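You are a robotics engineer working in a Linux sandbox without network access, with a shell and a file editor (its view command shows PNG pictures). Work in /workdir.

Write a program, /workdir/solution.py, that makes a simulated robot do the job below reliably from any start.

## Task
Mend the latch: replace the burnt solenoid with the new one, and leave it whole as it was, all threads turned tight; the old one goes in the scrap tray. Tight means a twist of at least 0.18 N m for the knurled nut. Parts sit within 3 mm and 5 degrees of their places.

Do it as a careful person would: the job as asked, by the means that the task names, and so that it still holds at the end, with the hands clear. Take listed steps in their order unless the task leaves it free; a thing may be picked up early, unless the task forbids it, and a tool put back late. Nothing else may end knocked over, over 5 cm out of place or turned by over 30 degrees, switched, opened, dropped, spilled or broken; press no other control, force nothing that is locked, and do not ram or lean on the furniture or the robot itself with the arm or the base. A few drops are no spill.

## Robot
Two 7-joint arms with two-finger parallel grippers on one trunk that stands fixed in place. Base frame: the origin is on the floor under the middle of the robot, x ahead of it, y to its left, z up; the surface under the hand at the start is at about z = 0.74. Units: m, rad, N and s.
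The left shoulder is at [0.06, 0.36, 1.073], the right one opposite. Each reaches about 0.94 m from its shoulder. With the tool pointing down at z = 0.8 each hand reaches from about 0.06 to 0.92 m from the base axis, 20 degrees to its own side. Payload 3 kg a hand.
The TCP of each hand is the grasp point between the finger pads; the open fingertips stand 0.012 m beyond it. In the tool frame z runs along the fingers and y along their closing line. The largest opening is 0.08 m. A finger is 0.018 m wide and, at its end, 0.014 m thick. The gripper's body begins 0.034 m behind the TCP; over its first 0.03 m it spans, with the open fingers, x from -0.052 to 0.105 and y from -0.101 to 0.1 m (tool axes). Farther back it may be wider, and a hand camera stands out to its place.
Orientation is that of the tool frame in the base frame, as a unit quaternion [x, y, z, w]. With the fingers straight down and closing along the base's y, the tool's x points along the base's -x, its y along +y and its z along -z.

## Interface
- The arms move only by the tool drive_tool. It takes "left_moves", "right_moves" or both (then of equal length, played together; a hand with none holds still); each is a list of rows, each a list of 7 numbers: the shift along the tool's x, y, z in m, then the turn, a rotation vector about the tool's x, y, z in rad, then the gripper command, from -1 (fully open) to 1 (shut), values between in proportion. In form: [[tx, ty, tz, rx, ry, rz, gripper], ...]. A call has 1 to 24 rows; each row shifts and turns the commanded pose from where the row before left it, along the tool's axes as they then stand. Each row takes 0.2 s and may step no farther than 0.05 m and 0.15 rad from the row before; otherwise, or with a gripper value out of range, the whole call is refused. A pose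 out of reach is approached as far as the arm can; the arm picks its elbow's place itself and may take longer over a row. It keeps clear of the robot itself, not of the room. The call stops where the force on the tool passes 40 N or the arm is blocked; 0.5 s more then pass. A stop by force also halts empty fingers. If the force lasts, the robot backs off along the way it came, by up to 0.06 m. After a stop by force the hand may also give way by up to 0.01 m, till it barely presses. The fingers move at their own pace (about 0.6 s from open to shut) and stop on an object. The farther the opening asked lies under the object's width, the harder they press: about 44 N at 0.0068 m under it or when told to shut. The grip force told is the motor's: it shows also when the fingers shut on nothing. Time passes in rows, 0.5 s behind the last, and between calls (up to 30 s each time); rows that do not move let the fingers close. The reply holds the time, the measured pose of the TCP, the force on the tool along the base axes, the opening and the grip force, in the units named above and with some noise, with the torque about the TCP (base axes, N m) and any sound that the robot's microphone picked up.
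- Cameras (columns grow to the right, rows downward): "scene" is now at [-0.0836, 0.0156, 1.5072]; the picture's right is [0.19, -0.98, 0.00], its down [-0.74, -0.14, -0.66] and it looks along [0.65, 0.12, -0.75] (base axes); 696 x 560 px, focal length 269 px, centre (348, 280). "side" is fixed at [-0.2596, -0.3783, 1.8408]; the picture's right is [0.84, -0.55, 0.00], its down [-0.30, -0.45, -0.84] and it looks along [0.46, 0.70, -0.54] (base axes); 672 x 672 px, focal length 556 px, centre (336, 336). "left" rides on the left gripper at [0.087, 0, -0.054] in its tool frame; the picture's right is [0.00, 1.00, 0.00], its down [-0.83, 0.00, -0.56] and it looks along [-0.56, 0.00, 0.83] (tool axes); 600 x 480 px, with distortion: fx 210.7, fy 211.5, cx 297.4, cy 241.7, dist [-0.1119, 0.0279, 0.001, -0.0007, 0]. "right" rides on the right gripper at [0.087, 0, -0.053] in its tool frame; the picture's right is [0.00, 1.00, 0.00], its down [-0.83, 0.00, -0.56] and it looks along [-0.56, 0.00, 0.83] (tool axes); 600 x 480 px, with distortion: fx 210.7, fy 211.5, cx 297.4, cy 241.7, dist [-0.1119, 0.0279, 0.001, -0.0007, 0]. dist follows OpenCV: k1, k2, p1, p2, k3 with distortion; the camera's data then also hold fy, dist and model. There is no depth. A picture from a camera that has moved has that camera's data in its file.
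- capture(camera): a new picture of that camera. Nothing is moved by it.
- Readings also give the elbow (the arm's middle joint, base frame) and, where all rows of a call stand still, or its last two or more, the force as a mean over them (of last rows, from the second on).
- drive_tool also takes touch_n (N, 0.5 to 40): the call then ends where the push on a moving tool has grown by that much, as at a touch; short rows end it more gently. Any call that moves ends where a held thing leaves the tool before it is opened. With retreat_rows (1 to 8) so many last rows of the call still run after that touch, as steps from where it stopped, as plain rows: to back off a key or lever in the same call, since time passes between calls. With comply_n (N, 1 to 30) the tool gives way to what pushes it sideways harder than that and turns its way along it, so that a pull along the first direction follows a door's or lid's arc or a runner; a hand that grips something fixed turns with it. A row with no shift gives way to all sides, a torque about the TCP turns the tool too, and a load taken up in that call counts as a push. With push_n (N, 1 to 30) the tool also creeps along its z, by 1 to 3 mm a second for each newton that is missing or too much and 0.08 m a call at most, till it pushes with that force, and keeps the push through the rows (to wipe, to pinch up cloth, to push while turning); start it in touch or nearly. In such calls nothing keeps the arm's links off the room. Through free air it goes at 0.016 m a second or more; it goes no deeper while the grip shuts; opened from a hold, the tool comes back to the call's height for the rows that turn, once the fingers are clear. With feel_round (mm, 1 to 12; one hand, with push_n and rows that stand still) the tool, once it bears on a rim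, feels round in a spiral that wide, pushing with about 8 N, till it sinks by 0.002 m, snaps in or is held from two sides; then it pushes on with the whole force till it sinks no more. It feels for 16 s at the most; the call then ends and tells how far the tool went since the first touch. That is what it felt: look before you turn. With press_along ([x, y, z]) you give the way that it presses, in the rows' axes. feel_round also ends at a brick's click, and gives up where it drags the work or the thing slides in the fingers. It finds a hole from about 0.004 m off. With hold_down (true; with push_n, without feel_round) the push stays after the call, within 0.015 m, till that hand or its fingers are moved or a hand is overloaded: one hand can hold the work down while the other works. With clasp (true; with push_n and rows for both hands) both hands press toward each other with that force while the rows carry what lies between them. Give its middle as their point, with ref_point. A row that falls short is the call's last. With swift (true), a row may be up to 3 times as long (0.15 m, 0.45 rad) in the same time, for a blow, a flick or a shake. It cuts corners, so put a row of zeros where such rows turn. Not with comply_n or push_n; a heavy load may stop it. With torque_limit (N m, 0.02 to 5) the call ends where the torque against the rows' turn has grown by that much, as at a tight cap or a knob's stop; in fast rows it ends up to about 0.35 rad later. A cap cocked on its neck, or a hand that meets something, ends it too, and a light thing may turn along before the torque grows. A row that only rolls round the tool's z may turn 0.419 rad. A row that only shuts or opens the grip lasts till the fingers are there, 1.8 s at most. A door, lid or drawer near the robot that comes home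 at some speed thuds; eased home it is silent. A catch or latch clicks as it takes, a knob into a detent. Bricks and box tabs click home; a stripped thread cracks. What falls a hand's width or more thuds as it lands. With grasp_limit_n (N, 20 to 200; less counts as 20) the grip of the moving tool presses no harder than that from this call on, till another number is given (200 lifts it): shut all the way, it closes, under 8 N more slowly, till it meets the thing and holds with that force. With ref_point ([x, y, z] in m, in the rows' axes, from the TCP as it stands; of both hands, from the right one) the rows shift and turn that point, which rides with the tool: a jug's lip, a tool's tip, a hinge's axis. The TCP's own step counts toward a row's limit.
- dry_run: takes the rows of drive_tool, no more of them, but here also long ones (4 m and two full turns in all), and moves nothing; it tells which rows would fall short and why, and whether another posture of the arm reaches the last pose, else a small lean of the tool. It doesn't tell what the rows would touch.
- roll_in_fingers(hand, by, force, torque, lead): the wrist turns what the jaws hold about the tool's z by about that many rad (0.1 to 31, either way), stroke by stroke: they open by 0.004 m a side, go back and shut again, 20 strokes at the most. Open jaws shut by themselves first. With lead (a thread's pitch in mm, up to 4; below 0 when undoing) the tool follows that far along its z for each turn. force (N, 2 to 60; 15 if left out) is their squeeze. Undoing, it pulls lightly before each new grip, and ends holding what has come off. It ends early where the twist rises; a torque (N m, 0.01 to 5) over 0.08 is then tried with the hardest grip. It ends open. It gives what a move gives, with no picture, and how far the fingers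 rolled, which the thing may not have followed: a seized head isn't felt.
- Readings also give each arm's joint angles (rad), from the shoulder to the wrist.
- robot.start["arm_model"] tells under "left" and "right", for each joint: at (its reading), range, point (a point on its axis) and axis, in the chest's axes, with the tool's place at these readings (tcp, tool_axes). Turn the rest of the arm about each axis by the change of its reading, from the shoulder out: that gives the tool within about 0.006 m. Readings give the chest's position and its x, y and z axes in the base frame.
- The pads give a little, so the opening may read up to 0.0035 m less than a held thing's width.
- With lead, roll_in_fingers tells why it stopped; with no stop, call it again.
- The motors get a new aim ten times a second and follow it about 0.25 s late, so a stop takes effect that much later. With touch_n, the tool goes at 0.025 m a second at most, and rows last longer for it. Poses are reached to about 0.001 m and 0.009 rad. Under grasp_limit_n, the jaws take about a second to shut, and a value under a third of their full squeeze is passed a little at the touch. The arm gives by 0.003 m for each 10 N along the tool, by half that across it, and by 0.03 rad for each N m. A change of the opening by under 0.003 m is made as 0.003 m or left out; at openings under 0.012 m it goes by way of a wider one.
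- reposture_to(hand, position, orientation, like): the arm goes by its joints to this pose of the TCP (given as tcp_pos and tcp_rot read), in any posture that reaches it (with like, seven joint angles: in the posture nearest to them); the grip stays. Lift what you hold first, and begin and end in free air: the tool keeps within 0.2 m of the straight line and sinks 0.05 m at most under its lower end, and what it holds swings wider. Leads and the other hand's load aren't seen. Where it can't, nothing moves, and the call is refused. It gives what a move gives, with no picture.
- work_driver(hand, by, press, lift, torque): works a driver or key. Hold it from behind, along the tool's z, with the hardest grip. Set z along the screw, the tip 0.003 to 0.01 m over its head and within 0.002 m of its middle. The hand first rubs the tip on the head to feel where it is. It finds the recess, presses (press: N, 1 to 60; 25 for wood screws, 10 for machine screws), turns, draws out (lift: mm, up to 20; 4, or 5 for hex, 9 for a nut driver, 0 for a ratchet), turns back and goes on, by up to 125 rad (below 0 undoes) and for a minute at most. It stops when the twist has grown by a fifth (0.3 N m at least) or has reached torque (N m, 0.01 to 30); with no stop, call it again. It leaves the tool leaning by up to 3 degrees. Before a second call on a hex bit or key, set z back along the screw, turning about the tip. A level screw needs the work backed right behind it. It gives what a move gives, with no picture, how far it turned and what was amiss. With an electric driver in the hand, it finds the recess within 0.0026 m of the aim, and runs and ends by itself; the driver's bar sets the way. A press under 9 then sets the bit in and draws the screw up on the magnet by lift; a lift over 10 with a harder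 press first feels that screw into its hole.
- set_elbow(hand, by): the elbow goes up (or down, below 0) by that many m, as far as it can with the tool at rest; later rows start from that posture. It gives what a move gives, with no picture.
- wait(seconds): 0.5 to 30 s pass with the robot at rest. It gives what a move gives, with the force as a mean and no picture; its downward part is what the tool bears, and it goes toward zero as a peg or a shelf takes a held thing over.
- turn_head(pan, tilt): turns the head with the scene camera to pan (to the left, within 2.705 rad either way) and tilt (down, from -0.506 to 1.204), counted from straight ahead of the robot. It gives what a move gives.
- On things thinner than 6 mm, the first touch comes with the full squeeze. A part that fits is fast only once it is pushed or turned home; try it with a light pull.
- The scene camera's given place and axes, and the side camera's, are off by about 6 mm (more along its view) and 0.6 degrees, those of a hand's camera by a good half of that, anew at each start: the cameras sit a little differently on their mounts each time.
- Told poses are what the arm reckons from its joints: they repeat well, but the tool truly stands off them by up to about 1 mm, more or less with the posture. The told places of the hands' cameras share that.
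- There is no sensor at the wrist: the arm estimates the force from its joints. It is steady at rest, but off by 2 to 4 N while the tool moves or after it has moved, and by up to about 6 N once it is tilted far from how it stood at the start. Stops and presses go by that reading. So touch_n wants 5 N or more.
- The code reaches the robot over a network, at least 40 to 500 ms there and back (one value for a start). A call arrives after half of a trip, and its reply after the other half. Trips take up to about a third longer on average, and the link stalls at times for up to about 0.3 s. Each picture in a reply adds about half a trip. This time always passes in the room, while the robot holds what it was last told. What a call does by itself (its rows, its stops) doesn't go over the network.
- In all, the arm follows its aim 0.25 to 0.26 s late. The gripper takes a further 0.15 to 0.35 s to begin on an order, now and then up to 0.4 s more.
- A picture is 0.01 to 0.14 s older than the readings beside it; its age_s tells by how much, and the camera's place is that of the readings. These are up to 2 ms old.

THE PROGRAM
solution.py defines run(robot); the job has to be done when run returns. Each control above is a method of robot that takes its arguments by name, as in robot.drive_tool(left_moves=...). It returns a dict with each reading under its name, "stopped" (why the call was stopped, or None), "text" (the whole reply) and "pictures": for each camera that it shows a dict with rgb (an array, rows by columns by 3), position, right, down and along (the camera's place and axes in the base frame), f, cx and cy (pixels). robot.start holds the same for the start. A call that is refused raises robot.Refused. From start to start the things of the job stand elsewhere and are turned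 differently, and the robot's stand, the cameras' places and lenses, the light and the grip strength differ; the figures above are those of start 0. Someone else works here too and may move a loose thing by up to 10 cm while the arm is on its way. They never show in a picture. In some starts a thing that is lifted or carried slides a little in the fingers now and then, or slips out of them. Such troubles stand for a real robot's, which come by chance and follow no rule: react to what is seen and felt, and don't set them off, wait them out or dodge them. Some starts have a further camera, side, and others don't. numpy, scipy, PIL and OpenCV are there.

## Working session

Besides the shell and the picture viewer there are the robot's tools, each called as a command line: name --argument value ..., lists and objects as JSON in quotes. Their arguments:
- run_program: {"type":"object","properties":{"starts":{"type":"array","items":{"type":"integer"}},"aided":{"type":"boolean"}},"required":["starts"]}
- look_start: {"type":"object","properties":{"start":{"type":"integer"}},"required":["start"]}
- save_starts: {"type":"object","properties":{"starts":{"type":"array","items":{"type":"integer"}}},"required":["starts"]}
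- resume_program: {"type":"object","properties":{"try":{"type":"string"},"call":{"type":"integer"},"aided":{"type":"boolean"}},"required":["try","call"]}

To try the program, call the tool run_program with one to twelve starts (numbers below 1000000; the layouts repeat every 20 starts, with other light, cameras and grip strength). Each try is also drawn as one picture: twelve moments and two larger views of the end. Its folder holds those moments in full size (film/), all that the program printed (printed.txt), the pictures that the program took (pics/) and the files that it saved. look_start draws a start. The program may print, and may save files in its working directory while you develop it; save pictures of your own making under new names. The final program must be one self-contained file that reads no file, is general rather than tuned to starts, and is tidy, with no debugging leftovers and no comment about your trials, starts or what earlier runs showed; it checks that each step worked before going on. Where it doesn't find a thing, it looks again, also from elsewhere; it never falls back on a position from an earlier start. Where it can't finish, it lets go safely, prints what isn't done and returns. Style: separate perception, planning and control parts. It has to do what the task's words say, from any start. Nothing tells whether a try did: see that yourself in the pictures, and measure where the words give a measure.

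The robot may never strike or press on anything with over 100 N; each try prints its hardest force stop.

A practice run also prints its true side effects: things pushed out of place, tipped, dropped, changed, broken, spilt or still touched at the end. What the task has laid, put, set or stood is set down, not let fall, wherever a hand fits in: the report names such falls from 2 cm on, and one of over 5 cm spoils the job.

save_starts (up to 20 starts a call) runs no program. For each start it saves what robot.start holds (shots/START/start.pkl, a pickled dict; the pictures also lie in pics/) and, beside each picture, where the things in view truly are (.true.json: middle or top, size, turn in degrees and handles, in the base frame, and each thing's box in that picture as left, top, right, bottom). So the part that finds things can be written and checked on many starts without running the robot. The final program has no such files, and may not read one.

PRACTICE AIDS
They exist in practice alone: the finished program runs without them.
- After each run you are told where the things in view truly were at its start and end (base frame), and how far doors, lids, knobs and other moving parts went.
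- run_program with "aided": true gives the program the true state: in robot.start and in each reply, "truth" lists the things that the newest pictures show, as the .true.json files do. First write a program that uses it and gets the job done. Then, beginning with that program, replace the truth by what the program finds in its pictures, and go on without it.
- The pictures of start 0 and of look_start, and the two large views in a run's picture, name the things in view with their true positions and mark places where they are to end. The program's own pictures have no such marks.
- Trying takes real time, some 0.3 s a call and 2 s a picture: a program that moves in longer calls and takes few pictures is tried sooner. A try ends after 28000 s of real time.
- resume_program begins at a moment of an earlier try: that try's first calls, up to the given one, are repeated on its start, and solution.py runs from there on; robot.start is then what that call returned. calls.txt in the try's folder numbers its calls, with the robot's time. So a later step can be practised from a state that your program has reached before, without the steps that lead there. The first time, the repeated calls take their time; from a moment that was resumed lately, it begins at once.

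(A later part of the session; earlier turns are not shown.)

```bash
cd /workdir; cat src/c_see.py src/c_see2.py
```

```text
# ---------------------------------------------------------------------------
# Perception
# ---------------------------------------------------------------------------

# How each colour stands out, as weights on red, green and blue. Where two colours
# meet, the one listed first shows the edge.
CONTRAST = {"blue": (-0.6, -0.4, 1.0), "green": (-0.6, 1.0, -0.4), "red": (1.0, -0.5, -0.5),
            "black": (-0.3, -0.4, -0.3), "brown": (-0.2, -0.4, -0.4), "dark": (-0.4, -0.4, -0.2)}
VIVID = ("blue", "green", "red")


class View:
    """A picture with its camera. Colours are scaled so that the table is about (1, 1, 1)."""

    def __init__(self, picture, mount=np.eye(4), camera_to_hand=None, opening=0.08):
        self.told = camera_pose(picture)
        self.pose = self.told @ mount
        self.hand = None if camera_to_hand is None else self.told @ camera_to_hand
        self.hides = [] if self.hand is None else placed(hand_solids(opening), self.hand)
        self.focal = np.array([picture["f"], picture.get("fy", picture["f"])], float)
        self.centre = np.array([picture["cx"], picture["cy"]], float)
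        self.dist = np.array(picture.get("dist", np.zeros(5)), float)
        image = np.asarray(picture["rgb"], np.float32)
        some = image[::4, ::4].reshape(-1, 3)
        pale = some[some.min(axis=1) >= np.median(some.min(axis=1))]
        self.image = image / np.maximum(np.median(pale, axis=0), 1.0)
        self.size = np.array(image.shape[1::-1])

    @property
    def eye(self):
        return self.pose[:3, 3]

    def pixels(self, points, pose=None):
        """Where points show; those far off the axis or behind the camera go out of the picture."""
        local = apply(np.linalg.inv(self.pose if pose is None else pose), points)
        x, y = (local[..., k] / np.maximum(local[..., 2], 1e-4) for k in (0, 1))
        k1, k2, p1, p2, k3 = self.dist
        r = np.minimum(x * x + y * y, 6.0)
        gain = 1 + r * (k1 + r * (k2 + r * k3))
        bent = np.stack([x * gain + 2 * p1 * x * y + p2 * (r + 2 * x * x),
                         y * gain + 2 * p2 * x * y + p1 * (r + 2 * y * y)], axis=-1)
        return bent * self.focal + self.centre

    def shows(self, pixels, border=3):
        return np.all((pixels > border) & (pixels < self.size - 1 - border), axis=-1)

    def on_level(self, pixel, z):
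        """The point at height z that a pixel shows, or None."""
        matrix = np.array([[self.focal[0], 0, self.centre[0]], [0, self.focal[1], self.centre[1]], [0, 0, 1]])
        flat = cv2.undistortPoints(np.array([[pixel]], float), matrix, self.dist)[0, 0]
        ray = self.pose[:3, :3] @ np.append(flat, 1.0)
        return self.eye + ray * (z - self.eye[2]) / ray[2] if ray[2] < -0.1 else None

    def colours(self, pixels):
        """The picture's colours at an array of pixels."""
        where = np.moveaxis(pixels[..., ::-1], -1, 0)
        return np.stack([ndimage.map_coordinates(self.image[..., k], where, order=1, mode="nearest")
                         for k in range(3)], axis=-1)

    def first_hit(self, scene, points):
        """On the ray to each point: the first colour met, and the share of the way at which it is met."""
        scene = list(scene) + self.hides
        shares = [np.full(len(points), 1e9)]
        for solid, pose in scene:
            shares.append(solid.entry(apply(np.linalg.inv(pose), self.eye), (points - self.eye) @ pose[:3, :3]))
        names = np.array(["table"] + [solid.colour for solid, _ in scene])
        return names[np.argmin(shares, axis=0)], np.min(shares, axis=0)


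def camera_pose(picture):
    pose = np.eye(4)
    pose[:3, :3] = Rotation.from_matrix(np.c_[picture["right"], picture["down"], picture["along"]]).as_matrix()
    pose[:3, 3] = picture["position"]
    return pose


def looks(colour, rgb):
    """Which of an array of table-scaled colours pass for the named one."""
    red, green, blue = np.moveaxis(rgb, -1, 0)
    light = rgb.max(axis=-1)
    if colour == "blue":
        return (blue - red > 0.33 * light + 0.06) & (blue - green > 0.15 * light + 0.03)
    if colour == "green":
        return (green - red > 0.22 * light + 0.03) & (green - blue > 0.10 * light + 0.02)
    if colour == "red":
        return (red - green > 0.36 * light + 0.03) & (green - blue < 0.19 * (red - blue))
    if colour == "brown":
        return (red - green > 0.08 * light + 0.005) & (red - green < 0.4 * light) & (light < 0.65)
    if colour == "black":
        return (light < 0.45) & (light - rgb.min(axis=-1) < 0.1)
    return (light > 0.42) & (light - rgb.min(axis=-1) < 0.2 * light)


def blobs(view, part, z=TABLE):
    """Rough poses (score, pose) for each patch of the part's colour that has its outline, best first."""
    corners = part.solids[0].corners
    mask = looks(part.colour, cv2.GaussianBlur(view.image, (0, 0), 0.8))
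    contours, _ = cv2.findContours(mask.astype(np.uint8), cv2.RETR_LIST, cv2.CHAIN_APPROX_NONE)
    found = []
    for contour in contours:
        if cv2.contourArea(contour, oriented=True) > -12:
            continue
        rim = np.concatenate([contour[:, 0] + step for step in ((0.5, 0), (-0.5, 0), (0, 0.5), (0, -0.5))])
        patch = cv2.convexHull(rim.astype(np.float32))
        area, middle = polygon_measures(patch)
        spot = view.on_level(middle, z + part.height / 2)
        if spot is None or cv2.contourArea(contour) < 0.4 * area:
            continue
        best = (0.0, None)
        for angle in np.arange(0, np.pi, np.pi / 24) if part.long else [0.0]:
            pose = shift(spot[0], spot[1], z, rz=angle)
            shape = cv2.convexHull(view.pixels(apply(pose, corners)).astype(np.float32))
            size, centre = polygon_measures(shape)
            if not 0.3 < area / max(size, 1e-6) < 3:
                break
            common = cv2.intersectConvexConvex(patch, (shape + middle - centre).astype(np.float32))[0]
            score = common / (area + size - common)
            drawn = view.on_level(centre, z + part.height / 2)
            if drawn is not None and best[0] < score <= 1:
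                pose[:2, 3] += (spot - drawn)[:2]
                best = (score, pose)
        if best[1] is not None:
            found.append(best)
    return sorted(found, key=lambda pair: -pair[0])


def polygon_measures(polygon):
    moments = cv2.moments(polygon)
    area = max(moments["m00"], 1e-9)
    return area, np.array([moments["m10"], moments["m01"]]) / area


def expected_edges(view, scene, around):
    """The scene's visible colour edges: points, pixels, normals in the picture, contrast along them."""
    points, along = [], []
    for solid, pose in scene:
        rim, directions = solid.outline(apply(np.linalg.inv(pose), view.eye))
        points.append(apply(pose, rim))
        along.append(directions @ pose[:3, :3].T)
    points, along = np.concatenate(points), np.concatenate(along)
    rays = points - view.eye
    reach = np.linalg.norm(rays, axis=1, keepdims=True)
    aside = np.cross(rays, along)
    aside *= 1.5 * reach / view.focal[0] / np.maximum(np.linalg.norm(aside, axis=1, keepdims=True), 1e-9)
    everything = list(scene) + list(around)
    ahead, behind = (view.first_hit(everything, points + sign * aside)[0] for sign in (1, -1))
    bare = view.first_hit(everything, points)[1] > 1 - 0.0004 / reach[:, 0]
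    contrast = np.zeros((len(points), 3))
    for colour, weights in reversed(CONTRAST.items()):
        usable = (ahead != behind) & (((ahead != "hand") & (behind != "hand")) | (colour in VIVID))
        contrast[usable & (ahead == colour)] = weights
        contrast[usable & (behind == colour)] = np.negative(weights)
    pixels = view.pixels(points)
    keep = bare & contrast.any(axis=1) & view.shows(pixels, 8)
    points, along, aside, pixels, contrast = (a[keep] for a in (points, along, aside, pixels, contrast))
    normals = (view.pixels(points + 1e-4 * along) - pixels)[:, ::-1] * (1, -1)
    normals *= np.sign(np.sum(normals * (view.pixels(points + aside) - pixels), axis=1, keepdims=True))
    return points, pixels, normals / np.maximum(np.linalg.norm(normals, axis=1, keepdims=True), 1e-12), contrast


def match_edges(view, scene, around, span):
    """Looks for each expected edge within span pixels: points, found pixels, normals, number expected."""
    points, pixels, normals, contrast = expected_edges(view, scene, around)
    steps = np.arange(-span - 2, span + 2.01, 0.5)
    tangents = normals[:, ::-1] * (1, -1)
    grid = (pixels[:, None, None] + steps[:, None, None] * normals[:, None, None]
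            + np.array([-1.0, 0.0, 1.0])[:, None] * tangents[:, None, None])
    profile = np.einsum("nskc,nc->ns", view.colours(grid), contrast) / 3
    slope = 2 * ndimage.gaussian_filter1d(profile, 1.6, axis=1, order=1, mode="nearest")
    peak = np.argmax((slope * (1 - 0.3 * (steps / span) ** 2))[:, 4:-4], axis=1) + 4
    rows = np.arange(len(peak))
    for _ in range(2):
        peak += np.argmax(np.stack([slope[rows, peak + k] for k in (-1, 0, 1)]), axis=0) - 1
    before, top, after = (slope[rows, peak + k] for k in (-1, 0, 1))
    offset = steps[peak] + 0.25 * (before - after) / np.minimum(before - 2 * top + after, -1e-9)
    good = (top > 0.02) & (top >= before) & (top >= after)
    return points[good], (pixels + offset[:, None] * normals)[good], normals[good], len(points)


@dataclass
class Fit:
    pose: np.ndarray
    mount: np.ndarray     # the correction of the camera's told pose
    support: float        # the share of the expected edges that the pictures show


def fit(views, scene, pose, slack, around=(), mount_slack=(0,) * 6, spans=(12, 6, 3, 2)):
    """Fits the pose of a scene, given in its own frame, to the edges in the views.

    slack and mount_slack tell how far the scene and the camera's mount may be off, along
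    and about their own axes; the views are left with the corrected mount.
    """
    scale = np.array([*slack, *mount_slack], float)
    free = np.flatnonzero(scale)
    cameras = [view.pose for view in views]
    state = np.zeros(12)

    def misses(state, matches):
        body, mount = pose @ shift(*state[:6]), shift(*state[6:])
        return np.concatenate([np.sum((view.pixels(apply(body, points), camera @ mount) - pixels) * normals, axis=1)
                               for view, camera, (points, pixels, normals) in zip(views, cameras, matches)])

    for span in spans:
        body = pose @ shift(*state[:6])
        matches, expected = [], 0
        for view in views:
            points, pixels, normals, count = match_edges(view, [(s, body @ p) for s, p in scene], around, span)
            matches.append((apply(np.linalg.inv(body), points), pixels, normals))
            expected += count
        miss = misses(state, matches)
        slopes = np.stack([(misses(state + 1e-3 * scale * np.eye(12)[k], matches) - miss) * 1e3 for k in free], 1)
        step = np.zeros(len(free))
        for tolerance in np.geomspace(span, max(0.15 * span, 0.5), 6):
            weighted = slopes.T / (1 + ((miss + slopes @ step) / tolerance) ** 2)
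            step = -np.linalg.solve(weighted @ slopes + np.eye(len(free)), weighted @ miss + state[free] / scale[free])
        state[free] += step * scale[free]
        for view, camera in zip(views, cameras):
            view.pose = camera @ shift(*state[6:])
    close = np.count_nonzero(abs(misses(state, matches)) < 1.2)
    return Fit(pose @ shift(*state[:6]), np.linalg.inv(views[0].told) @ views[0].pose, close / max(expected, 12))


def colour_share(view, part, pose, around=()):
    """The share of the part's top that shows in its colour, were it at this pose."""
    spread = [np.linspace(-0.3, 0.3, 7) * size for size in (part.length, part.width)]
    points = apply(pose, box(*spread, (part.height,)))
    pixels = view.pixels(points)
    seen = view.shows(pixels) & (view.first_hit(around, points)[1] > 0.99)
    return float(looks(part.colour, view.colours(pixels[seen])).mean()) if seen.sum() > 10 else 0.0


def plunger_signs(view, pose):
    """How strongly a rod shows off the back and the front end of a solenoid."""
    signs = []
    for end in (-1, 1):
        points = box(end * np.linspace(0.024, 0.031, 8), np.linspace(-0.005, 0.005, 21), (0.012,))
        points = apply(pose, points)
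        light = view.colours(view.pixels(points)).mean(axis=-1).reshape(8, 21)
        bare = (view.first_hit(placed(NEW.solids, pose), points)[1] > 1).reshape(8, 21).all(axis=1)
        sides = np.stack([light[:, :2].mean(axis=1), light[:, -2:].mean(axis=1)])[..., None]
        ridge = np.maximum(np.maximum(light - sides.max(axis=0), sides.min(axis=0) - light), 0)
        signs.append(float(np.median(ridge[bare, 4:-4], axis=0).max()) if bare.sum() >= 3 else np.nan)
    return signs


class Bench:
    """What a picture from high up tells of the table: its outline, and what else stands on it."""

    CELL = 0.005

    def __init__(self, view, latch, known):
        xs = latch[0, 3] + np.arange(-0.3, 0.5, self.CELL)
        ys = latch[1, 3] + np.arange(-0.55, 0.45, self.CELL)
        points = np.array(box(xs, ys, (TABLE,)))
        shape = len(xs), len(ys)
        places = points[:, :2].reshape(*shape, 2)
        pixels = view.pixels(points)
        rgb = view.colours(pixels).reshape(*shape, 3)
        met = view.first_hit(known, points)[0].reshape(shape)
        seen = view.shows(pixels).reshape(shape) & (met != "hand")
        bare = seen & looks("table", rgb)
        other = seen & ~bare & ~ndimage.binary_dilation(seen & (met != "table"), iterations=4)

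        printed = (other & ndimage.binary_fill_holes(bare | ~seen & (met == "hand"))
                   & (looks("green", rgb) | looks("black", rgb)) & (places[..., 0] > latch[0, 3] + 0.08))
        self.leaflet = leaflet_body(view, places[ndimage.binary_opening(printed, np.ones((2, 2)))], xs[-1])

        steepness = np.hypot(*np.gradient(ndimage.gaussian_filter(np.log(rgb.mean(axis=-1) + 0.05), 0.7)))
        before = apply(np.linalg.inv(self.leaflet[1]), points)[:, 0].reshape(shape) < 0
        labels, _ = ndimage.label(bare & before & (steepness < 0.06))
        if not labels.any():
            raise Trouble("the table does not show")
        self.edges = ConvexHull(places[labels == np.argmax(np.bincount(labels[labels > 0]))]).equations

        inside = self.inset(points).reshape(shape) > 0.02
        labels, count = ndimage.label(ndimage.binary_opening(other & inside, iterations=2))
        heaps = [places[labels == k] for k in range(1, count + 1)]
        self.heaps = [(Solid("other", [(*p, z) for p in heap for z in (TABLE, TABLE + 0.06)], 1.0), np.eye(4))
                      for heap in heaps if len(heap) > 150]

    def inset(self, points):
        """How far points lie within the table's outline."""
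        return -(points[..., :2] @ self.edges[:, :2].T + self.edges[:, 2]).max(axis=-1)

    def allows(self, view, pose):
        """Whether what a view seems to show at this pose is on the table, and not the leaflet's print."""
        middle = apply(pose, [(0, 0, 0.012)])
        beyond = apply(np.linalg.inv(self.leaflet[1]), middle)[0, 0]
        return (self.inset(middle)[0] > -0.03 - max(beyond, 0) and beyond < 0.12
                and view.first_hit([self.leaflet], middle)[0][0] != "other")


def leaflet_body(view, marks, farthest):
    """The space taken by the leaflet, which leans back from the table; marks are where its print seems to lie."""
    best = (-1.0, shift(farthest, 0, TABLE), 1.0)
    for angle in np.radians(np.arange(-35, 35.1, 1.5)) if len(marks) > 20 else ():
        turn = shift(z=TABLE, rz=angle)
        depth, side = (marks @ turn[:2, :2]).T
        ends = np.percentile(side[depth < depth.min() + 0.12], (2, 98))
        depths = depth.min() + np.arange(-0.1, 0.005, 0.002)
        middle = ends.mean()
        lines = apply(turn, box(depths, middle + np.linspace(-0.15, 0.15, 31), (0,)))
        light = np.log(view.colours(view.pixels(lines)).mean(axis=-1) + 0.05).reshape(len(depths), -1)
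        step = abs(np.median(light[2:] - light[:-2], axis=1))
        if step.max() > best[0]:
            foot = depths[np.argmax(step > 0.7 * step.max())]
            best = (step.max(), turn @ shift(foot, middle), max(0.26, np.ptp(ends) / 2 + 0.04))
    _, pose, half = best
    return Solid("other", box((0.0, 1.0), (-half, half), (-0.005,)) + box((0.19, 1.0), (-half, half), (0.27,)), 9.0), pose


def depth_in(body, points):
    """How deep points lie in a placed solid; below zero, about how far they are from it."""
    solid, pose = body
    return -(apply(np.linalg.inv(pose), points) @ solid.planes[:, :3].T + solid.planes[:, 3]).max(axis=-1)


def sight(view, part, guess, around, bench):
    """The pose of a part that lies in view, at the guess or elsewhere, or None."""
    model = placed(part.solids, np.eye(4))
    rough = [pose for score, pose in blobs(view, part, guess[2, 3]) if score > 0.35 and bench.allows(view, pose)]
    best, found = 0.5, None
    for pose in [guess] + rough[:3]:
        trial = fit([view], model, pose, (0.01, 0.01, 0, 0, 0, 0.2 * part.long), around)
        if trial.support > best and colour_share(view, part, trial.pose, around) > 0.3:
            best, found = trial.support + 0.05, trial.pose
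    if found is not None and abs(wrapped(heading(found) - heading(guess))) > np.pi / 2:
        found = found @ shift(rz=np.pi)
    return found


def in_fingers(view, part, offset, around, resting=False):
    """The pose of a held part in the hand's frame, or None; it may have slid between the pads unless it rests."""
    free = 0.0 if resting else 1.0
    found = fit([view], placed(part.solids, np.eye(4)), view.hand @ offset,
                (0.006, 0.002, 0.006 * free, 0, 0.1 * free, 0.01 * part.long), around)
    return np.linalg.inv(view.hand) @ found.pose if found.support > 0.45 else None


def plunger_ahead(view, pose):
    """A solenoid's pose with its x toward the plunger, or None where the view leaves that open."""
    back, front = plunger_signs(view, pose)
    if front > max(0.05, 3 * back):
        return pose
    return pose @ shift(rz=np.pi) if back > max(0.05, 3 * front) else None


def sits(view, part, seat, around):
    """Whether a part shows in its seat. The nut may stand anywhere on its stud."""
    if part is OLD:
        return colour_share(view, part, seat) > 0.6
    found = fit([view], placed(part.solids, np.eye(4)), seat,
                (0.004, 0.004, 0.006 if part is NUT else 0.001, 0, 0, 0.05 * part.long), around)
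    return (found.support > 0.5 and colour_share(view, part, found.pose) > 0.3 and apart(found.pose, seat) < 0.0025
            and abs(wrapped(heading(found.pose) - heading(seat))) < 0.06)


def filled(view, tray):
    """Whether something of a solenoid's size hides the tray's floor."""
    points = apply(tray, box(np.linspace(-0.04, 0.04, 21), np.linspace(-0.028, 0.028, 15), (0.02,)))
    red, green, _ = view.colours(view.pixels(points)).T
    return np.mean(red - green < 0.3 * red) > 0.1
```

```bash
cd /workdir; cat src/d_plan.py src/e_ctrl.py
```

```text
# ---------------------------------------------------------------------------
# Planning
# ---------------------------------------------------------------------------

SIDE = {"left": 1, "right": -1}
SHOULDER = {side: np.array([0.06, 0.36 * sign]) for side, sign in SIDE.items()}
REST = {side: shift(0.36, 0.40 * sign, 1.08) for side, sign in SIDE.items()}
WRIST_MIDDLE = np.pi / 4          # by which the middle of the last joint's range points inward
WRIST_RANGE = np.radians(150)
CAMERA_BEHIND = 0.087
CARRY_HEIGHT = 0.04               # of what moves, over the table
LATCH_BLOCKS = (Solid("other", slab(0.200, 0.084, 0, 0.010), 1.0), Solid("other", slab(0.176, 0.060, 0, PLATE_Z), 1.0),
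                Solid("other", slab(0.128, 0.044, 0, 0.023), 1.0), Solid("other", slab(0.012, 0.012, 0, STUD_Z), 1.0))


def bearing(side, pose):
    x, y = pose[:2, 3] - SHOULDER[side]
    return float(np.arctan2(y, x))


def wrist_angle(side, pose):
    """How far the last joint is from the middle of its range at a hand pose."""
    return wrapped(heading(pose) - bearing(side, pose) + SIDE[side] * WRIST_MIDDLE)


def with_wrist(side, pose, angle):
    """The hand pose at the same place that has this wrist angle."""
    return upright(pose, heading(pose) + angle - wrist_angle(side, pose))


def wrist_turn(side, start, goal, wrist):
    """The turn about the vertical between two hand poses that stays within the wrist's range."""
    return wrist_angle(side, goal) - wrist + bearing(side, goal) - bearing(side, start)


def comfortable(side, pose):
    return 0.25 < np.linalg.norm(pose[:2, 3] - SHOULDER[side]) < 0.785 and abs(wrist_angle(side, pose)) < WRIST_RANGE


def extent(part):
    """Half the length and half the width of a part; a solenoid's plunger counts at both ends."""
    return part.length / 2 + (0.012 if part in (NEW, OLD) else 0), part.width / 2


def block(part):
    length, width = extent(part)
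    return Solid("other", slab(2 * length, 2 * width, 0, part.height), 1.0)


def footprint(part):
    return np.array(box(*(np.linspace(-half, half, int(half / 0.007) + 2) for half in extent(part)), (0,)))


def finger_points(gap):
    return np.array([(x, side * (gap / 2 + out * share), z) for z, out in ((-0.012, 0.014), (0.002, 0.019), (0.018, 0.03))
                     for x in (-0.009, 0.009) for side in (-1, 1) for share in (0, 0.5, 1)])


def hand_points(gap):
    """Points on the underside of the hand: fingers, palm and camera."""
    palm = box(np.linspace(-0.052, 0.052, 9), np.linspace(-0.101, 0.101, 17), (0.034,))
    camera = box(np.linspace(-0.105, -0.064, 4), np.linspace(-0.04, 0.04, 7), (0.034,))
    return np.vstack([finger_points(gap), palm, camera])


def room(points, bodies):
    """The least distance of points (in the last but one axis) from placed solids."""
    return np.min([-depth_in(body, points).max(axis=-1) for body in bodies], axis=0)


def cleared(pose, points, bodies, margin=0.012):
    """The pose, raised as far as its points need to keep the margin from the bodies."""
    lift = TABLE + CARRY_HEIGHT - apply(pose, points)[:, 2].min()
    for solid, place in bodies:
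        heights = apply(np.linalg.inv(place) @ pose, points) @ solid.planes[:, :3].T + solid.planes[:, 3]
        lift = max(lift, ((margin - heights) / np.maximum(solid.planes[:, 2], 1e-6)).min(axis=1).max())
    return shift(z=max(lift, 0.0)) @ pose


def route(start, goal, turn, points, bodies, stride):
    """Hand poses from start to goal that pass low over what lies between."""
    count = int(np.ceil(max(apart(start, goal) / stride, abs(turn) / 0.14, 1)))
    poses = [cleared(shift(*(start[:3, 3] + share * (goal[:3, 3] - start[:3, 3])), rz=heading(start) + share * turn),
                     points, bodies) for share in np.linspace(0, 1, count + 1)]
    if count == 1 and apart(start, goal) < 0.01:
        return [goal]
    straight = np.linspace(start[2, 3], goal[2, 3], count + 1)
    lifted = np.array([pose[2, 3] for pose in poses])
    lifted = np.maximum(straight, ndimage.maximum_filter1d(np.where(lifted > straight + 1e-6, lifted, 0), 3))
    poses = [at_height(pose, z) for pose, z in zip(poses, lifted)]
    return poses[int(lifted[0] < straight[0] + 1e-6):] + [goal] * int(lifted[-1] > straight[-1] + 1e-6)


def viewpoint(side, part, pose, now, points, bodies, shun=None):
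    """A hand pose from which the camera looks down on a part, with little turning; not the heading shun."""
    ahead = max(CAMERA_BEHIND - 0.005 - part.length / 2, 0.02)
    options = []
    for turn in np.arange(8) * np.pi / 4:
        angle = (heading(pose) if part.long else heading(now)) + turn
        hand = cleared(upright(pose, angle) @ shift(x=ahead, z=part.height + 0.065), points, bodies)
        cost = (abs(wrist_turn(side, now, hand, wrist_angle(side, now))) / np.pi + 20 * hand[2, 3]
                + part.long * abs(np.sin(turn)) + 100 * (not comfortable(side, hand))
                + 3 * (shun is not None and abs(wrapped(angle - shun)) < 1.2))
        options.append((cost, hand))
    return min(options, key=lambda option: option[0])[1]


@dataclass
class Grasp:
    side: str
    offset: np.ndarray    # the part's pose in the hand's frame
    gap: float
    direct: bool          # whether the part can go to its goal in this grasp


def choose_grasp(part, pose, side, goals, bodies, leaflet):
    """The roomiest grasp from above; if there is one with room enough, one in which that arm reaches a goal."""
    options = []
    for turn in (0, np.pi) if part.long else np.arange(12) * np.pi / 6:
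        for gap, higher in ((part.jaw_gap, 0), (part.width + 0.009, 0), (part.width + 0.009, 0.004)):
            offset = shift(z=-part.grasp_z - higher, rz=turn)
            hand = upright(pose) @ np.linalg.inv(offset)
            points = apply(hand, hand_points(gap))
            space = min(room(points, bodies) / 0.003, room(points, [leaflet]) / 0.02 + 0.5, 1)
            for arm in (arm for arm in SIDE if comfortable(arm, hand)):
                direct = arm == side and (not part.long or any(comfortable(arm, goal @ np.linalg.inv(offset))
                                                               for goal in goals))
                ease = -0.05 * abs(wrist_angle(arm, hand)) - 0.2 * (gap != part.jaw_gap) - 20 * higher
                options.append((space + 0.9 * direct + 0.2 * (arm == side) + ease, Grasp(arm, offset, gap, direct)))
    if not options:
        raise Trouble(f"the {part.name} is out of reach")
    return max(options, key=lambda option: option[0])[1]


def parking_place(part, side, offset, now, seat, bodies, bench):
    """A free place on the table for a held part, from which the right arm can take it to its seat."""
    spots = np.array(box(seat[0, 3] + np.arange(-0.16, 0.24, 0.02), seat[1, 3] + np.arange(-0.4, 0.3, 0.02), (TABLE,)))
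    spots = spots[bench.inset(spots) > 0.03]
    options = []
    for turn in np.arange(-3, 5) * np.pi / 4:
        rotation = shift(rz=heading(seat) + turn)
        hand = upright(rotation @ np.linalg.inv(offset))
        again = rotation @ shift(z=part.grasp_z)
        ground = np.vstack([apply(rotation, footprint(part)), apply(again, finger_points(part.jaw_gap)[:12])])
        ground = spots[:, None] + ground * (1, 1, 0) + (0, 0, 0.002)
        whole = spots[:, None] + apply(hand, hand_points(part.jaw_gap))
        space = np.min([bench.inset(ground).min(axis=1) / 0.07, room(ground, bodies) / 0.04,
                        room(whole, [bench.leaflet]) / 0.07, room(whole, bodies) / 0.003], axis=0)
        merit = np.minimum(space, 1) - np.linalg.norm(spots[:, :2] - now[:2, 3], axis=1) - 0.08 * abs(turn)
        for k in np.argsort(-merit)[:200]:
            if space[k] > 0.1 and comfortable(side, shift(*spots[k]) @ hand):
                options.append((merit[k] + comfortable("right", shift(*spots[k]) @ again), shift(*spots[k]) @ rotation))
    if not options:
        raise Trouble(f"there is no room to put the {part.name} down")
    return max(options, key=lambda option: option[0])[1]


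def tray_places(tray):
    """Poses of a solenoid in the tray: in its middle, and aslant to leave room for plunger and fingers."""
    return [tray @ shift(z=0.004, rz=np.radians(angle)) for angle in (55, 125, 235, 305)]


# ---------------------------------------------------------------------------
# Control
# ---------------------------------------------------------------------------

TOOL_SIGNS = np.array([-1.0, 1.0, -1.0])      # the tool's axes against the hand's upright ones
ROW_TIME = 0.2
ROWS_A_CALL = 24
TOUCH = 8.0


class Arm:
    """One arm with its gripper and camera. All poses are those of the upright hand frame."""

    def __init__(self, robot, side):
        self.robot = robot
        self.side = side
        self.reply = robot.start
        self.aim = self.pose
        self.gap = self.opening
        self.camera_to_hand = np.linalg.inv(camera_pose(robot.start["pictures"][side])) @ self.pose
        self.mount = np.eye(4)

    @property
    def pose(self):
        pose = shift(*self.reply[f"{self.side}_tcp_pos"])
        pose[:3, :3] = Rotation.from_quat(self.reply[f"{self.side}_tcp_rot"]).as_matrix() * TOOL_SIGNS
        return pose

    @property
    def opening(self):
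        return self.reply[f"{self.side}_opening"]

    @property
    def wrist(self):
        """The wrist angle of the aim, counted on past half a turn as the last joint tells."""
        joint = SIDE[self.side] * (self.reply[f"{self.side}_joint angles"][6] + WRIST_MIDDLE)
        return joint + wrapped(wrist_angle(self.side, self.aim) - joint)

    def holds(self, part):
        return self.gap == 0 and -0.004 < self.opening - part.width < 0.002

    def look(self):
        picture = self.robot.capture(camera=self.side)["pictures"][self.side]
        return View(picture, self.mount, self.camera_to_hand, self.opening)

    def drive(self, steps, **options):
        """Plays steps (shift and turn in the hand's frame); returns why they were stopped, or None."""
        command = float(np.clip(1 - 2 * self.gap / 0.08, -1, 1))
        rows = [[*(np.tile(TOOL_SIGNS, 2) * step).tolist(), command] for step in steps]
        calls = -(-len(rows) // ROWS_A_CALL)
        for chunk in np.array_split(np.array(rows), calls):
            self.reply = self.robot.drive_tool(**{f"{self.side}_moves": chunk.tolist()}, **options)
            if self.reply["stopped"]:
                self.aim = self.pose
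                break
        return self.reply["stopped"]

    def move(self, *targets, speed=0.2, rest=0, **options):
        """Goes through the targets in straight lines; returns why it was stopped, or None."""
        steps, pose, wrist = [], self.aim, self.wrist
        for target in targets:
            turn = wrist_turn(self.side, pose, target, wrist)
            steps += line_steps(pose, target, turn, speed * ROW_TIME)
            pose, wrist = target, wrist_angle(self.side, target)
        self.aim = pose
        return self.drive(steps + [np.zeros(6)] * rest, **options)

    def reach(self, *targets, speed=0.2, rest=0):
        """A move through free air, which has to arrive."""
        stopped = self.move(*targets, speed=speed, rest=rest)
        distance, angle = self.miss(targets[-1])
        if stopped or distance > 0.008 or angle > 0.08:
            self.aim = self.pose
            raise Trouble(f"the {self.side} hand did not arrive ({stopped or 'it fell short'})")

    def settle(self, target):
        """Brings the measured pose as close to a nearby target as the arm allows."""
        for _ in range(2):
            distance, angle = self.miss(target)
            if distance < 0.0003 and angle < 0.004:
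                break
            self.aim = self.pose
            self.reach(target, speed=0.05, rest=1)

    def miss(self, target):
        error = np.linalg.inv(self.pose) @ target
        return np.linalg.norm(error[:3, 3]), Rotation.from_matrix(error[:3, :3]).magnitude()

    def rise(self, by, speed=0.1):
        self.reach(shift(z=by) @ self.aim, speed=speed)

    def lower(self, z, force=TOUCH):
        """Goes straight down to z; returns whether it met something on the way."""
        target = at_height(self.aim, z)
        touched = self.move(target, speed=0.025, touch_n=force) is not None
        if touched:
            self.aim = at_height(target, self.pose[2, 3])
        return touched

    def open(self, gap):
        if gap != self.gap:
            self.gap = gap
            self.drive([np.zeros(6)])

    def close(self, force):
        self.gap = 0
        self.drive([np.zeros(6)], grasp_limit_n=force)

    def feel_in(self):
        """Feels round for the seat of what the hand presses on its rim."""
        self.drive([np.zeros(6)] * 4, push_n=9, feel_round=3)
        self.aim = self.pose

    def twist(self, angle, step, **options):
        """Rolls the hand about its own axis; returns the angle turned and whether it was stopped."""
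        count = int(np.ceil(abs(angle) / step))
        before = self.wrist
        self.aim = self.aim @ shift(rz=angle)
        stopped = self.drive([np.array([0, 0, 0, 0, 0, angle / count])] * count, **options)
        if "push_n" in options:
            self.aim = self.pose
        return self.wrist - before, stopped is not None

    def comes_free(self):
        """Pulls lightly at what the hand holds: it either follows, or the hand goes back."""
        start, height = self.aim, self.pose[2, 3]
        for pull, least in ((0.003, 0.0012), (0.006, 0.0036)):
            self.move(shift(z=pull) @ start, rest=1)
            if self.pose[2, 3] - height < least:
                self.move(start)
                return False
        return True

    def tighten(self, angle, torque, pitch):
        """Screws in with the wrist's own strokes; returns the angle rolled and whether the torque was met."""
        self.reply = self.robot.roll_in_fingers(hand=self.side, by=angle, force=30, torque=torque, lead=pitch * 1000)
        self.aim, self.gap = self.pose, self.opening
        return self.reply.get("fingers rolled", 0.0), "torque" in (self.reply["stopped"] or "")


def line_steps(start, goal, turn, stride):
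    """Equal steps from one hand pose to another, turning about the vertical by turn."""
    leans = [Rotation.from_matrix((shift(rz=-heading(pose)) @ pose)[:3, :3]).as_rotvec() for pose in (start, goal)]
    way = goal[:3, 3] - start[:3, 3]
    length, lean = np.linalg.norm(way), np.linalg.norm(leans[1] - leans[0])
    if length < 1e-9 and max(map(np.linalg.norm, leans)) < 1e-9:
        count = max(1, int(np.ceil(abs(turn) / 0.4)))
        return [np.array([0, 0, 0, 0, 0, turn / count])] * count
    count = max(1, int(np.ceil(max(length / stride, (abs(turn) + lean) / 0.145))))
    poses = [shift(*(start[:3, 3] + share * way), rz=heading(start) + share * turn)
             @ shift(0, 0, 0, *(leans[0] + share * (leans[1] - leans[0]))) for share in np.linspace(0, 1, count + 1)]
    moves = [np.linalg.inv(before) @ after for before, after in zip(poses, poses[1:])]
    return [np.r_[move[:3, 3], Rotation.from_matrix(move[:3, :3]).as_rotvec()] for move in moves]
```

```bash
cd /workdir; sed -n 1,290p src/f_job.py
```

```text
# ---------------------------------------------------------------------------
# The job
# ---------------------------------------------------------------------------

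PITCH = 0.001
THREAD = 0.006            # how far the nut rises before it is free
NUT_TORQUE = 0.3
STROKE = np.radians(270)
MOUNT_SLACK = (0.003, 0.003, 0.008, 0.007, 0.007, 0.007)
GRIP = {NUT: 40, COVER: 35, NEW: 40, OLD: 40}


@dataclass
class Hold:
    arm: Arm
    part: Part
    offset: np.ndarray        # the part's pose in the hand's frame
    seen: np.ndarray = None   # what the camera made of that pose when the part was taken


class Job:
    def __init__(self, robot):
        self.robot = robot
        self.arms = {side: Arm(robot, side) for side in SIDE}
        self.right = self.arms["right"]
        self.latch = None
        self.bench = None
        self.where = {}           # the last known pose of each part
        self.seated = set()       # the parts that sit in the latch
        self.calibrated = set()   # the arms whose camera's mount is known
        self.hold = None

    # The steps, in their order

    def steps(self):
        return [("find the latch and the parts", self.survey),
                ("take the nut off", self.remove_nut),
                ("take the cover off", self.remove_cover),
                ("put the burnt solenoid in the scrap tray", self.scrap_old),
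                ("fit the new solenoid", lambda: self.install(NEW)),
                ("put the cover back", lambda: self.install(COVER)),
                ("turn the nut tight", self.refit_nut),
                ("take the hands away", self.withdraw)]

    def survey(self):
        """Finds the latch, calibrates the right camera on it and maps the table."""
        arm = self.right
        self.rest(self.arms["left"])
        high, latch = self.find_latch()
        closed = latch_scene({COVER, NUT})
        views = [high]
        for z, turn in ((0.16, -np.pi / 2), (0.10, np.pi / 2), (0.09, 0)):
            hand = latch @ shift(z=z, rz=turn)
            arm.reach(upright(hand, heading(arm.aim)), hand, rest=2)
            views.append(arm.look())
        found = fit(views, closed, latch, (0.01, 0.01, 0, 0, 0, 0.05), (), MOUNT_SLACK, (24, 14, 8, 4, 2, 2))
        if found.support < 0.6:
            raise Trouble("the latch does not look as expected")

        arm.open(NUT.jaw_gap)
        top = found.pose @ SEAT[NUT] @ shift(z=FINGERTIP)
        arm.reach(shift(z=0.02) @ top, speed=0.1)
        if not arm.lower(top[2, 3] - 0.006) or arm.pose[2, 3] > top[2, 3] + 0.004:
            raise Trouble("the cover's top is not where it seemed")
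        latch = shift(z=arm.pose[2, 3] - top[2, 3]) @ found.pose
        arm.rise(NUT.grasp_z - FINGERTIP)
        found = fit(views, closed, latch, (0.002, 0.002, 0, 0, 0, 0.01), (), MOUNT_SLACK, (4, 2, 2))
        self.latch, arm.mount = found.pose, found.mount
        self.calibrated.add(arm)
        self.seated = {NUT, COVER, OLD}
        self.where = {part: self.seat(part) for part in self.seated}

        trays = [pose for score, pose in blobs(high, TRAY)[:1] if score > 0.6]
        self.bench = Bench(high, self.latch, self.scene() + [(TRAY.solids[0], pose) for pose in trays])
        for part in (TRAY, NEW):
            self.where.update((part, pose) for pose in self.candidates(high, part)[:1])

    def remove_nut(self):
        arm = self.right
        pose = self.locate(NUT, arm)
        if NUT in self.seated:
            self.unscrew()
        elif self.out_of_the_way(NUT, pose):
            return
        else:
            self.pick(NUT, "right", [])
        self.park()

    def remove_cover(self):
        if COVER in self.seated or not self.out_of_the_way(COVER, self.locate(COVER, self.right)):
            self.pick(COVER, "right", [self.seat(COVER)])
            self.park()
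        if OLD in self.seated:
            self.find_pocket()

    def scrap_old(self):
        if TRAY not in self.where:
            self.locate(TRAY, self.right)
        side = min(SIDE, key=lambda side: np.linalg.norm(self.where[TRAY][:2, 3] - SHOULDER[side]))
        self.fetch(OLD, side, tray_places(self.where[TRAY]))
        arm = self.hold.arm
        for _ in range(4):
            tray = self.where[TRAY]
            place = self.handiest(tray_places(tray))
            self.travel(arm, self.hand_at(place, TRAY.height + 0.01), rest=1)
            seen = sight(arm.look(), TRAY, tray, self.scene(TRAY), self.bench)
            self.where[TRAY] = self.locate(TRAY, arm) if seen is None else seen
            if apart(self.where[TRAY], tray) < 0.012:
                break
        else:
            raise Trouble("the tray does not stay in its place")
        self.set_down(self.handiest(tray_places(self.where[TRAY])), TRAY.height + 0.005)
        self.check_tray(arm)

    def install(self, part):
        self.fetch(part, "right", [self.seat(part)])
        if part in self.seated:
            return
        self.insert(self.seat(part), 0.002)
        self.release()
        self.locate(part, self.right)
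        if part not in self.seated:
            raise Trouble(f"the {part.name} does not sit in its place")

    def refit_nut(self):
        arm = self.right
        wound = with_wrist("right", self.seat(NUT), STROKE / 2 + 0.15)
        self.fetch(NUT, "right", [wound])
        if NUT in self.seated:
            self.grip_nut(shift(z=THREAD + NUT.grasp_z) @ wound)
        else:
            self.hold.offset = self.hold.offset @ shift(rz=-heading(self.hold.offset))
            self.hold.seen = self.hold.seen @ shift(rz=-heading(self.hold.seen))
            self.insert(shift(z=THREAD) @ wound, 0.0013)
        self.screw_on()

    def withdraw(self):
        for arm in self.arms.values():
            self.rest(arm)

    # Looking

    def seat(self, part):
        return self.latch @ SEAT[part]

    def scene(self, *without):
        """What the cameras should see, but for the given parts."""
        poses = dict(self.where)
        if self.hold:
            poses[self.hold.part] = self.hold.arm.pose @ self.hold.offset
        loose = [body for part, pose in poses.items() if part not in (*without, TRAY)
                 for body in placed(part.solids, pose)]
        return placed((*LATCH_BASE, LATCH_RIM), self.latch) + loose

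    def calibrate(self, arm):
        """Finds how an arm's camera sits on its mount, from two opposite views of the latch."""
        views = []
        for z, turn in ((0.16, np.pi / 2), (0.11, -np.pi / 2)):
            self.go(arm, self.latch @ shift(z=z, rz=turn), rest=2)
            views.append(arm.look())
        found = fit(views, latch_scene(self.seated - {OLD}), self.latch, (0,) * 6, (), MOUNT_SLACK, (16, 8, 4, 2, 2))
        if found.support < 0.5:
            raise Trouble(f"the {arm.side} camera does not show the latch as expected")
        arm.mount = found.mount
        self.calibrated.add(arm)

    def find_latch(self):
        """Looks down on the latch from high up; returns that view and the latch's rough pose."""
        arm = self.right
        for rough in self.latch_hints():
            arm.reach(at_height(arm.aim, max(arm.aim[2, 3], REST["right"][2, 3])),
                      shift(rough[0, 3] + 0.037, rough[1, 3] - 0.12, 1.10), rest=1)
            view = arm.look()
            for score, pose in blobs(view, COVER, TABLE + PLATE_Z):
                if score > 0.8 and apart(pose, rough) < 0.04:
                    latch = at_height(upright(pose, heading(pose) % np.pi), TABLE)
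                    return view, fit([view], latch_scene({COVER, NUT}), latch, (0.01, 0.01, 0, 0, 0, 0.1), spans=(4, 2)).pose
        raise Trouble("the latch is nowhere to be seen")

    def latch_hints(self):
        """Places where the head's camera sees something like the cover."""
        for view in self.head_views():
            yield from (pose for score, pose in blobs(view, COVER, TABLE + PLATE_Z)[:2]
                        if score > 0.8 and comfortable("right", upright(pose, 0)))

    def head_views(self):
        yield View(self.robot.capture(camera="scene")["pictures"]["scene"])
        self.withdraw()
        for pan in (0.0, 0.4, -0.4):
            self.robot.turn_head(pan=pan, tilt=0.95)
            yield View(self.robot.capture(camera="scene")["pictures"]["scene"])

    def candidates(self, view, part):
        return [pose for score, pose in blobs(view, part) if score > 0.45 and self.bench.allows(view, pose)]

    def searches(self, part, arm):
        """Rough poses for a part: the last known one, then what shows from high up and from the head."""
        if part in self.where:
            yield self.where[part]
        for sideways in (0.0, 0.17 * SIDE[arm.side]):
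            self.travel(arm, shift(self.latch[0, 3] + 0.03, self.latch[1, 3] + sideways, 1.05), rest=1)
            yield from self.candidates(arm.look(), part)[:2]
        if not self.hold:
            for view in self.head_views():
                yield from self.candidates(view, part)[:1]

    def locate(self, part, arm):
        """Finds a part and looks at it from right above; returns its pose."""
        if part in self.seated:
            return self.seat(part)
        for guess in self.searches(part, arm):
            pose = self.look_closely(part, arm, guess)
            if pose is not None:
                self.where[part] = pose
                return pose
        raise Trouble(f"the {part.name} is nowhere to be seen")

    def look_closely(self, part, arm, guess):
        shun = None
        for _ in range(5):
            hand = viewpoint(arm.side, part, guess, arm.aim, self.moving_points(arm), self.bodies(), shun)
            if not comfortable(arm.side, hand) and not self.hold:
                arm = self.arms["left" if arm.side == "right" else "right"]
                hand = viewpoint(arm.side, part, guess, arm.aim, self.moving_points(arm), self.bodies(), shun)
            if not comfortable(arm.side, hand):
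                return None
            self.travel(arm, hand, rest=1)
            view = arm.look()
            if part in SEAT and apart(guess, self.seat(part)) < 0.08 and sits(view, part, self.seat(part), self.scene(part)):
                self.seated.add(part)
                return self.seat(part)
            pose = sight(view, part, at_height(guess, TABLE), self.scene(part), self.bench)
            if pose is None and shun is not None:
                return None
            if pose is not None and apart(pose, guess) > 0.025:
                guess = pose
                continue
            if pose is not None and part is NEW:
                pose = plunger_ahead(view, pose)
            if pose is not None:
                return pose
            shun = heading(hand)
        return None

    def find_pocket(self):
        """Looks into the open latch for the burnt solenoid, which tells which way round the latch is."""
        arm = self.right
        for turn in (0, -np.pi / 2):
            self.travel(arm, self.latch @ shift(z=0.1, rz=turn), rest=1)
            view = arm.look()
            ends = [self.latch, self.latch @ shift(rz=np.pi)]
            shares = [colour_share(view, OLD, end @ SEAT[OLD]) for end in ends]
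            if max(shares) > min(shares) + 0.3:
                if shares[1] > shares[0]:
                    self.latch = ends[1]
                    self.where[COVER] = self.where[COVER] @ shift(rz=np.pi)
                self.where[OLD] = self.seat(OLD)
                return
        raise Trouble("the burnt solenoid does not show in the latch")

    def check_tray(self, arm):
        place = self.where[OLD]
        self.travel(arm, upright(place, heading(arm.aim)) @ shift(x=0.04, z=0.09), rest=1)
        view = arm.look()
        tray = sight(view, TRAY, self.where[TRAY], self.scene(), self.bench)
        if tray is None or not filled(view, tray):
            raise Trouble("the burnt solenoid does not show in the tray")
        self.where[TRAY] = tray

    def check_hold(self, view):
        """Follows a small slide of the held part between the pads; a larger one needs a new grasp."""
        hold = self.hold
        seen = in_fingers(view, hold.part, hold.seen, self.scene(hold.part))
        if seen is None:
            raise Trouble(f"the {hold.part.name} does not show in the fingers as it was taken")
        offset = seen @ np.linalg.inv(hold.seen) @ hold.offset
        lean = Rotation.from_matrix((np.linalg.inv(upright(offset)) @ offset)[:3, :3]).magnitude()
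        slide = np.linalg.norm(offset[:3, 3] - hold.offset[:3, 3])
        if lean > 0.05 or slide > 0.0012:
            hold.offset, hold.seen = offset, seen
        if lean > 0.05 or slide > 0.005:
            raise Trouble(f"the {hold.part.name} has slid in the fingers")

    # Moving

    def bodies(self, *without, leaflet=True):
        """What the hands must keep clear of."""
        held = self.hold and self.hold.part
        parts = [(block(part), pose) for part, pose in self.where.items() if part not in (*without, held)]
        return placed(LATCH_BLOCKS, self.latch) + parts + self.bench.heaps + [self.bench.leaflet] * leaflet
```

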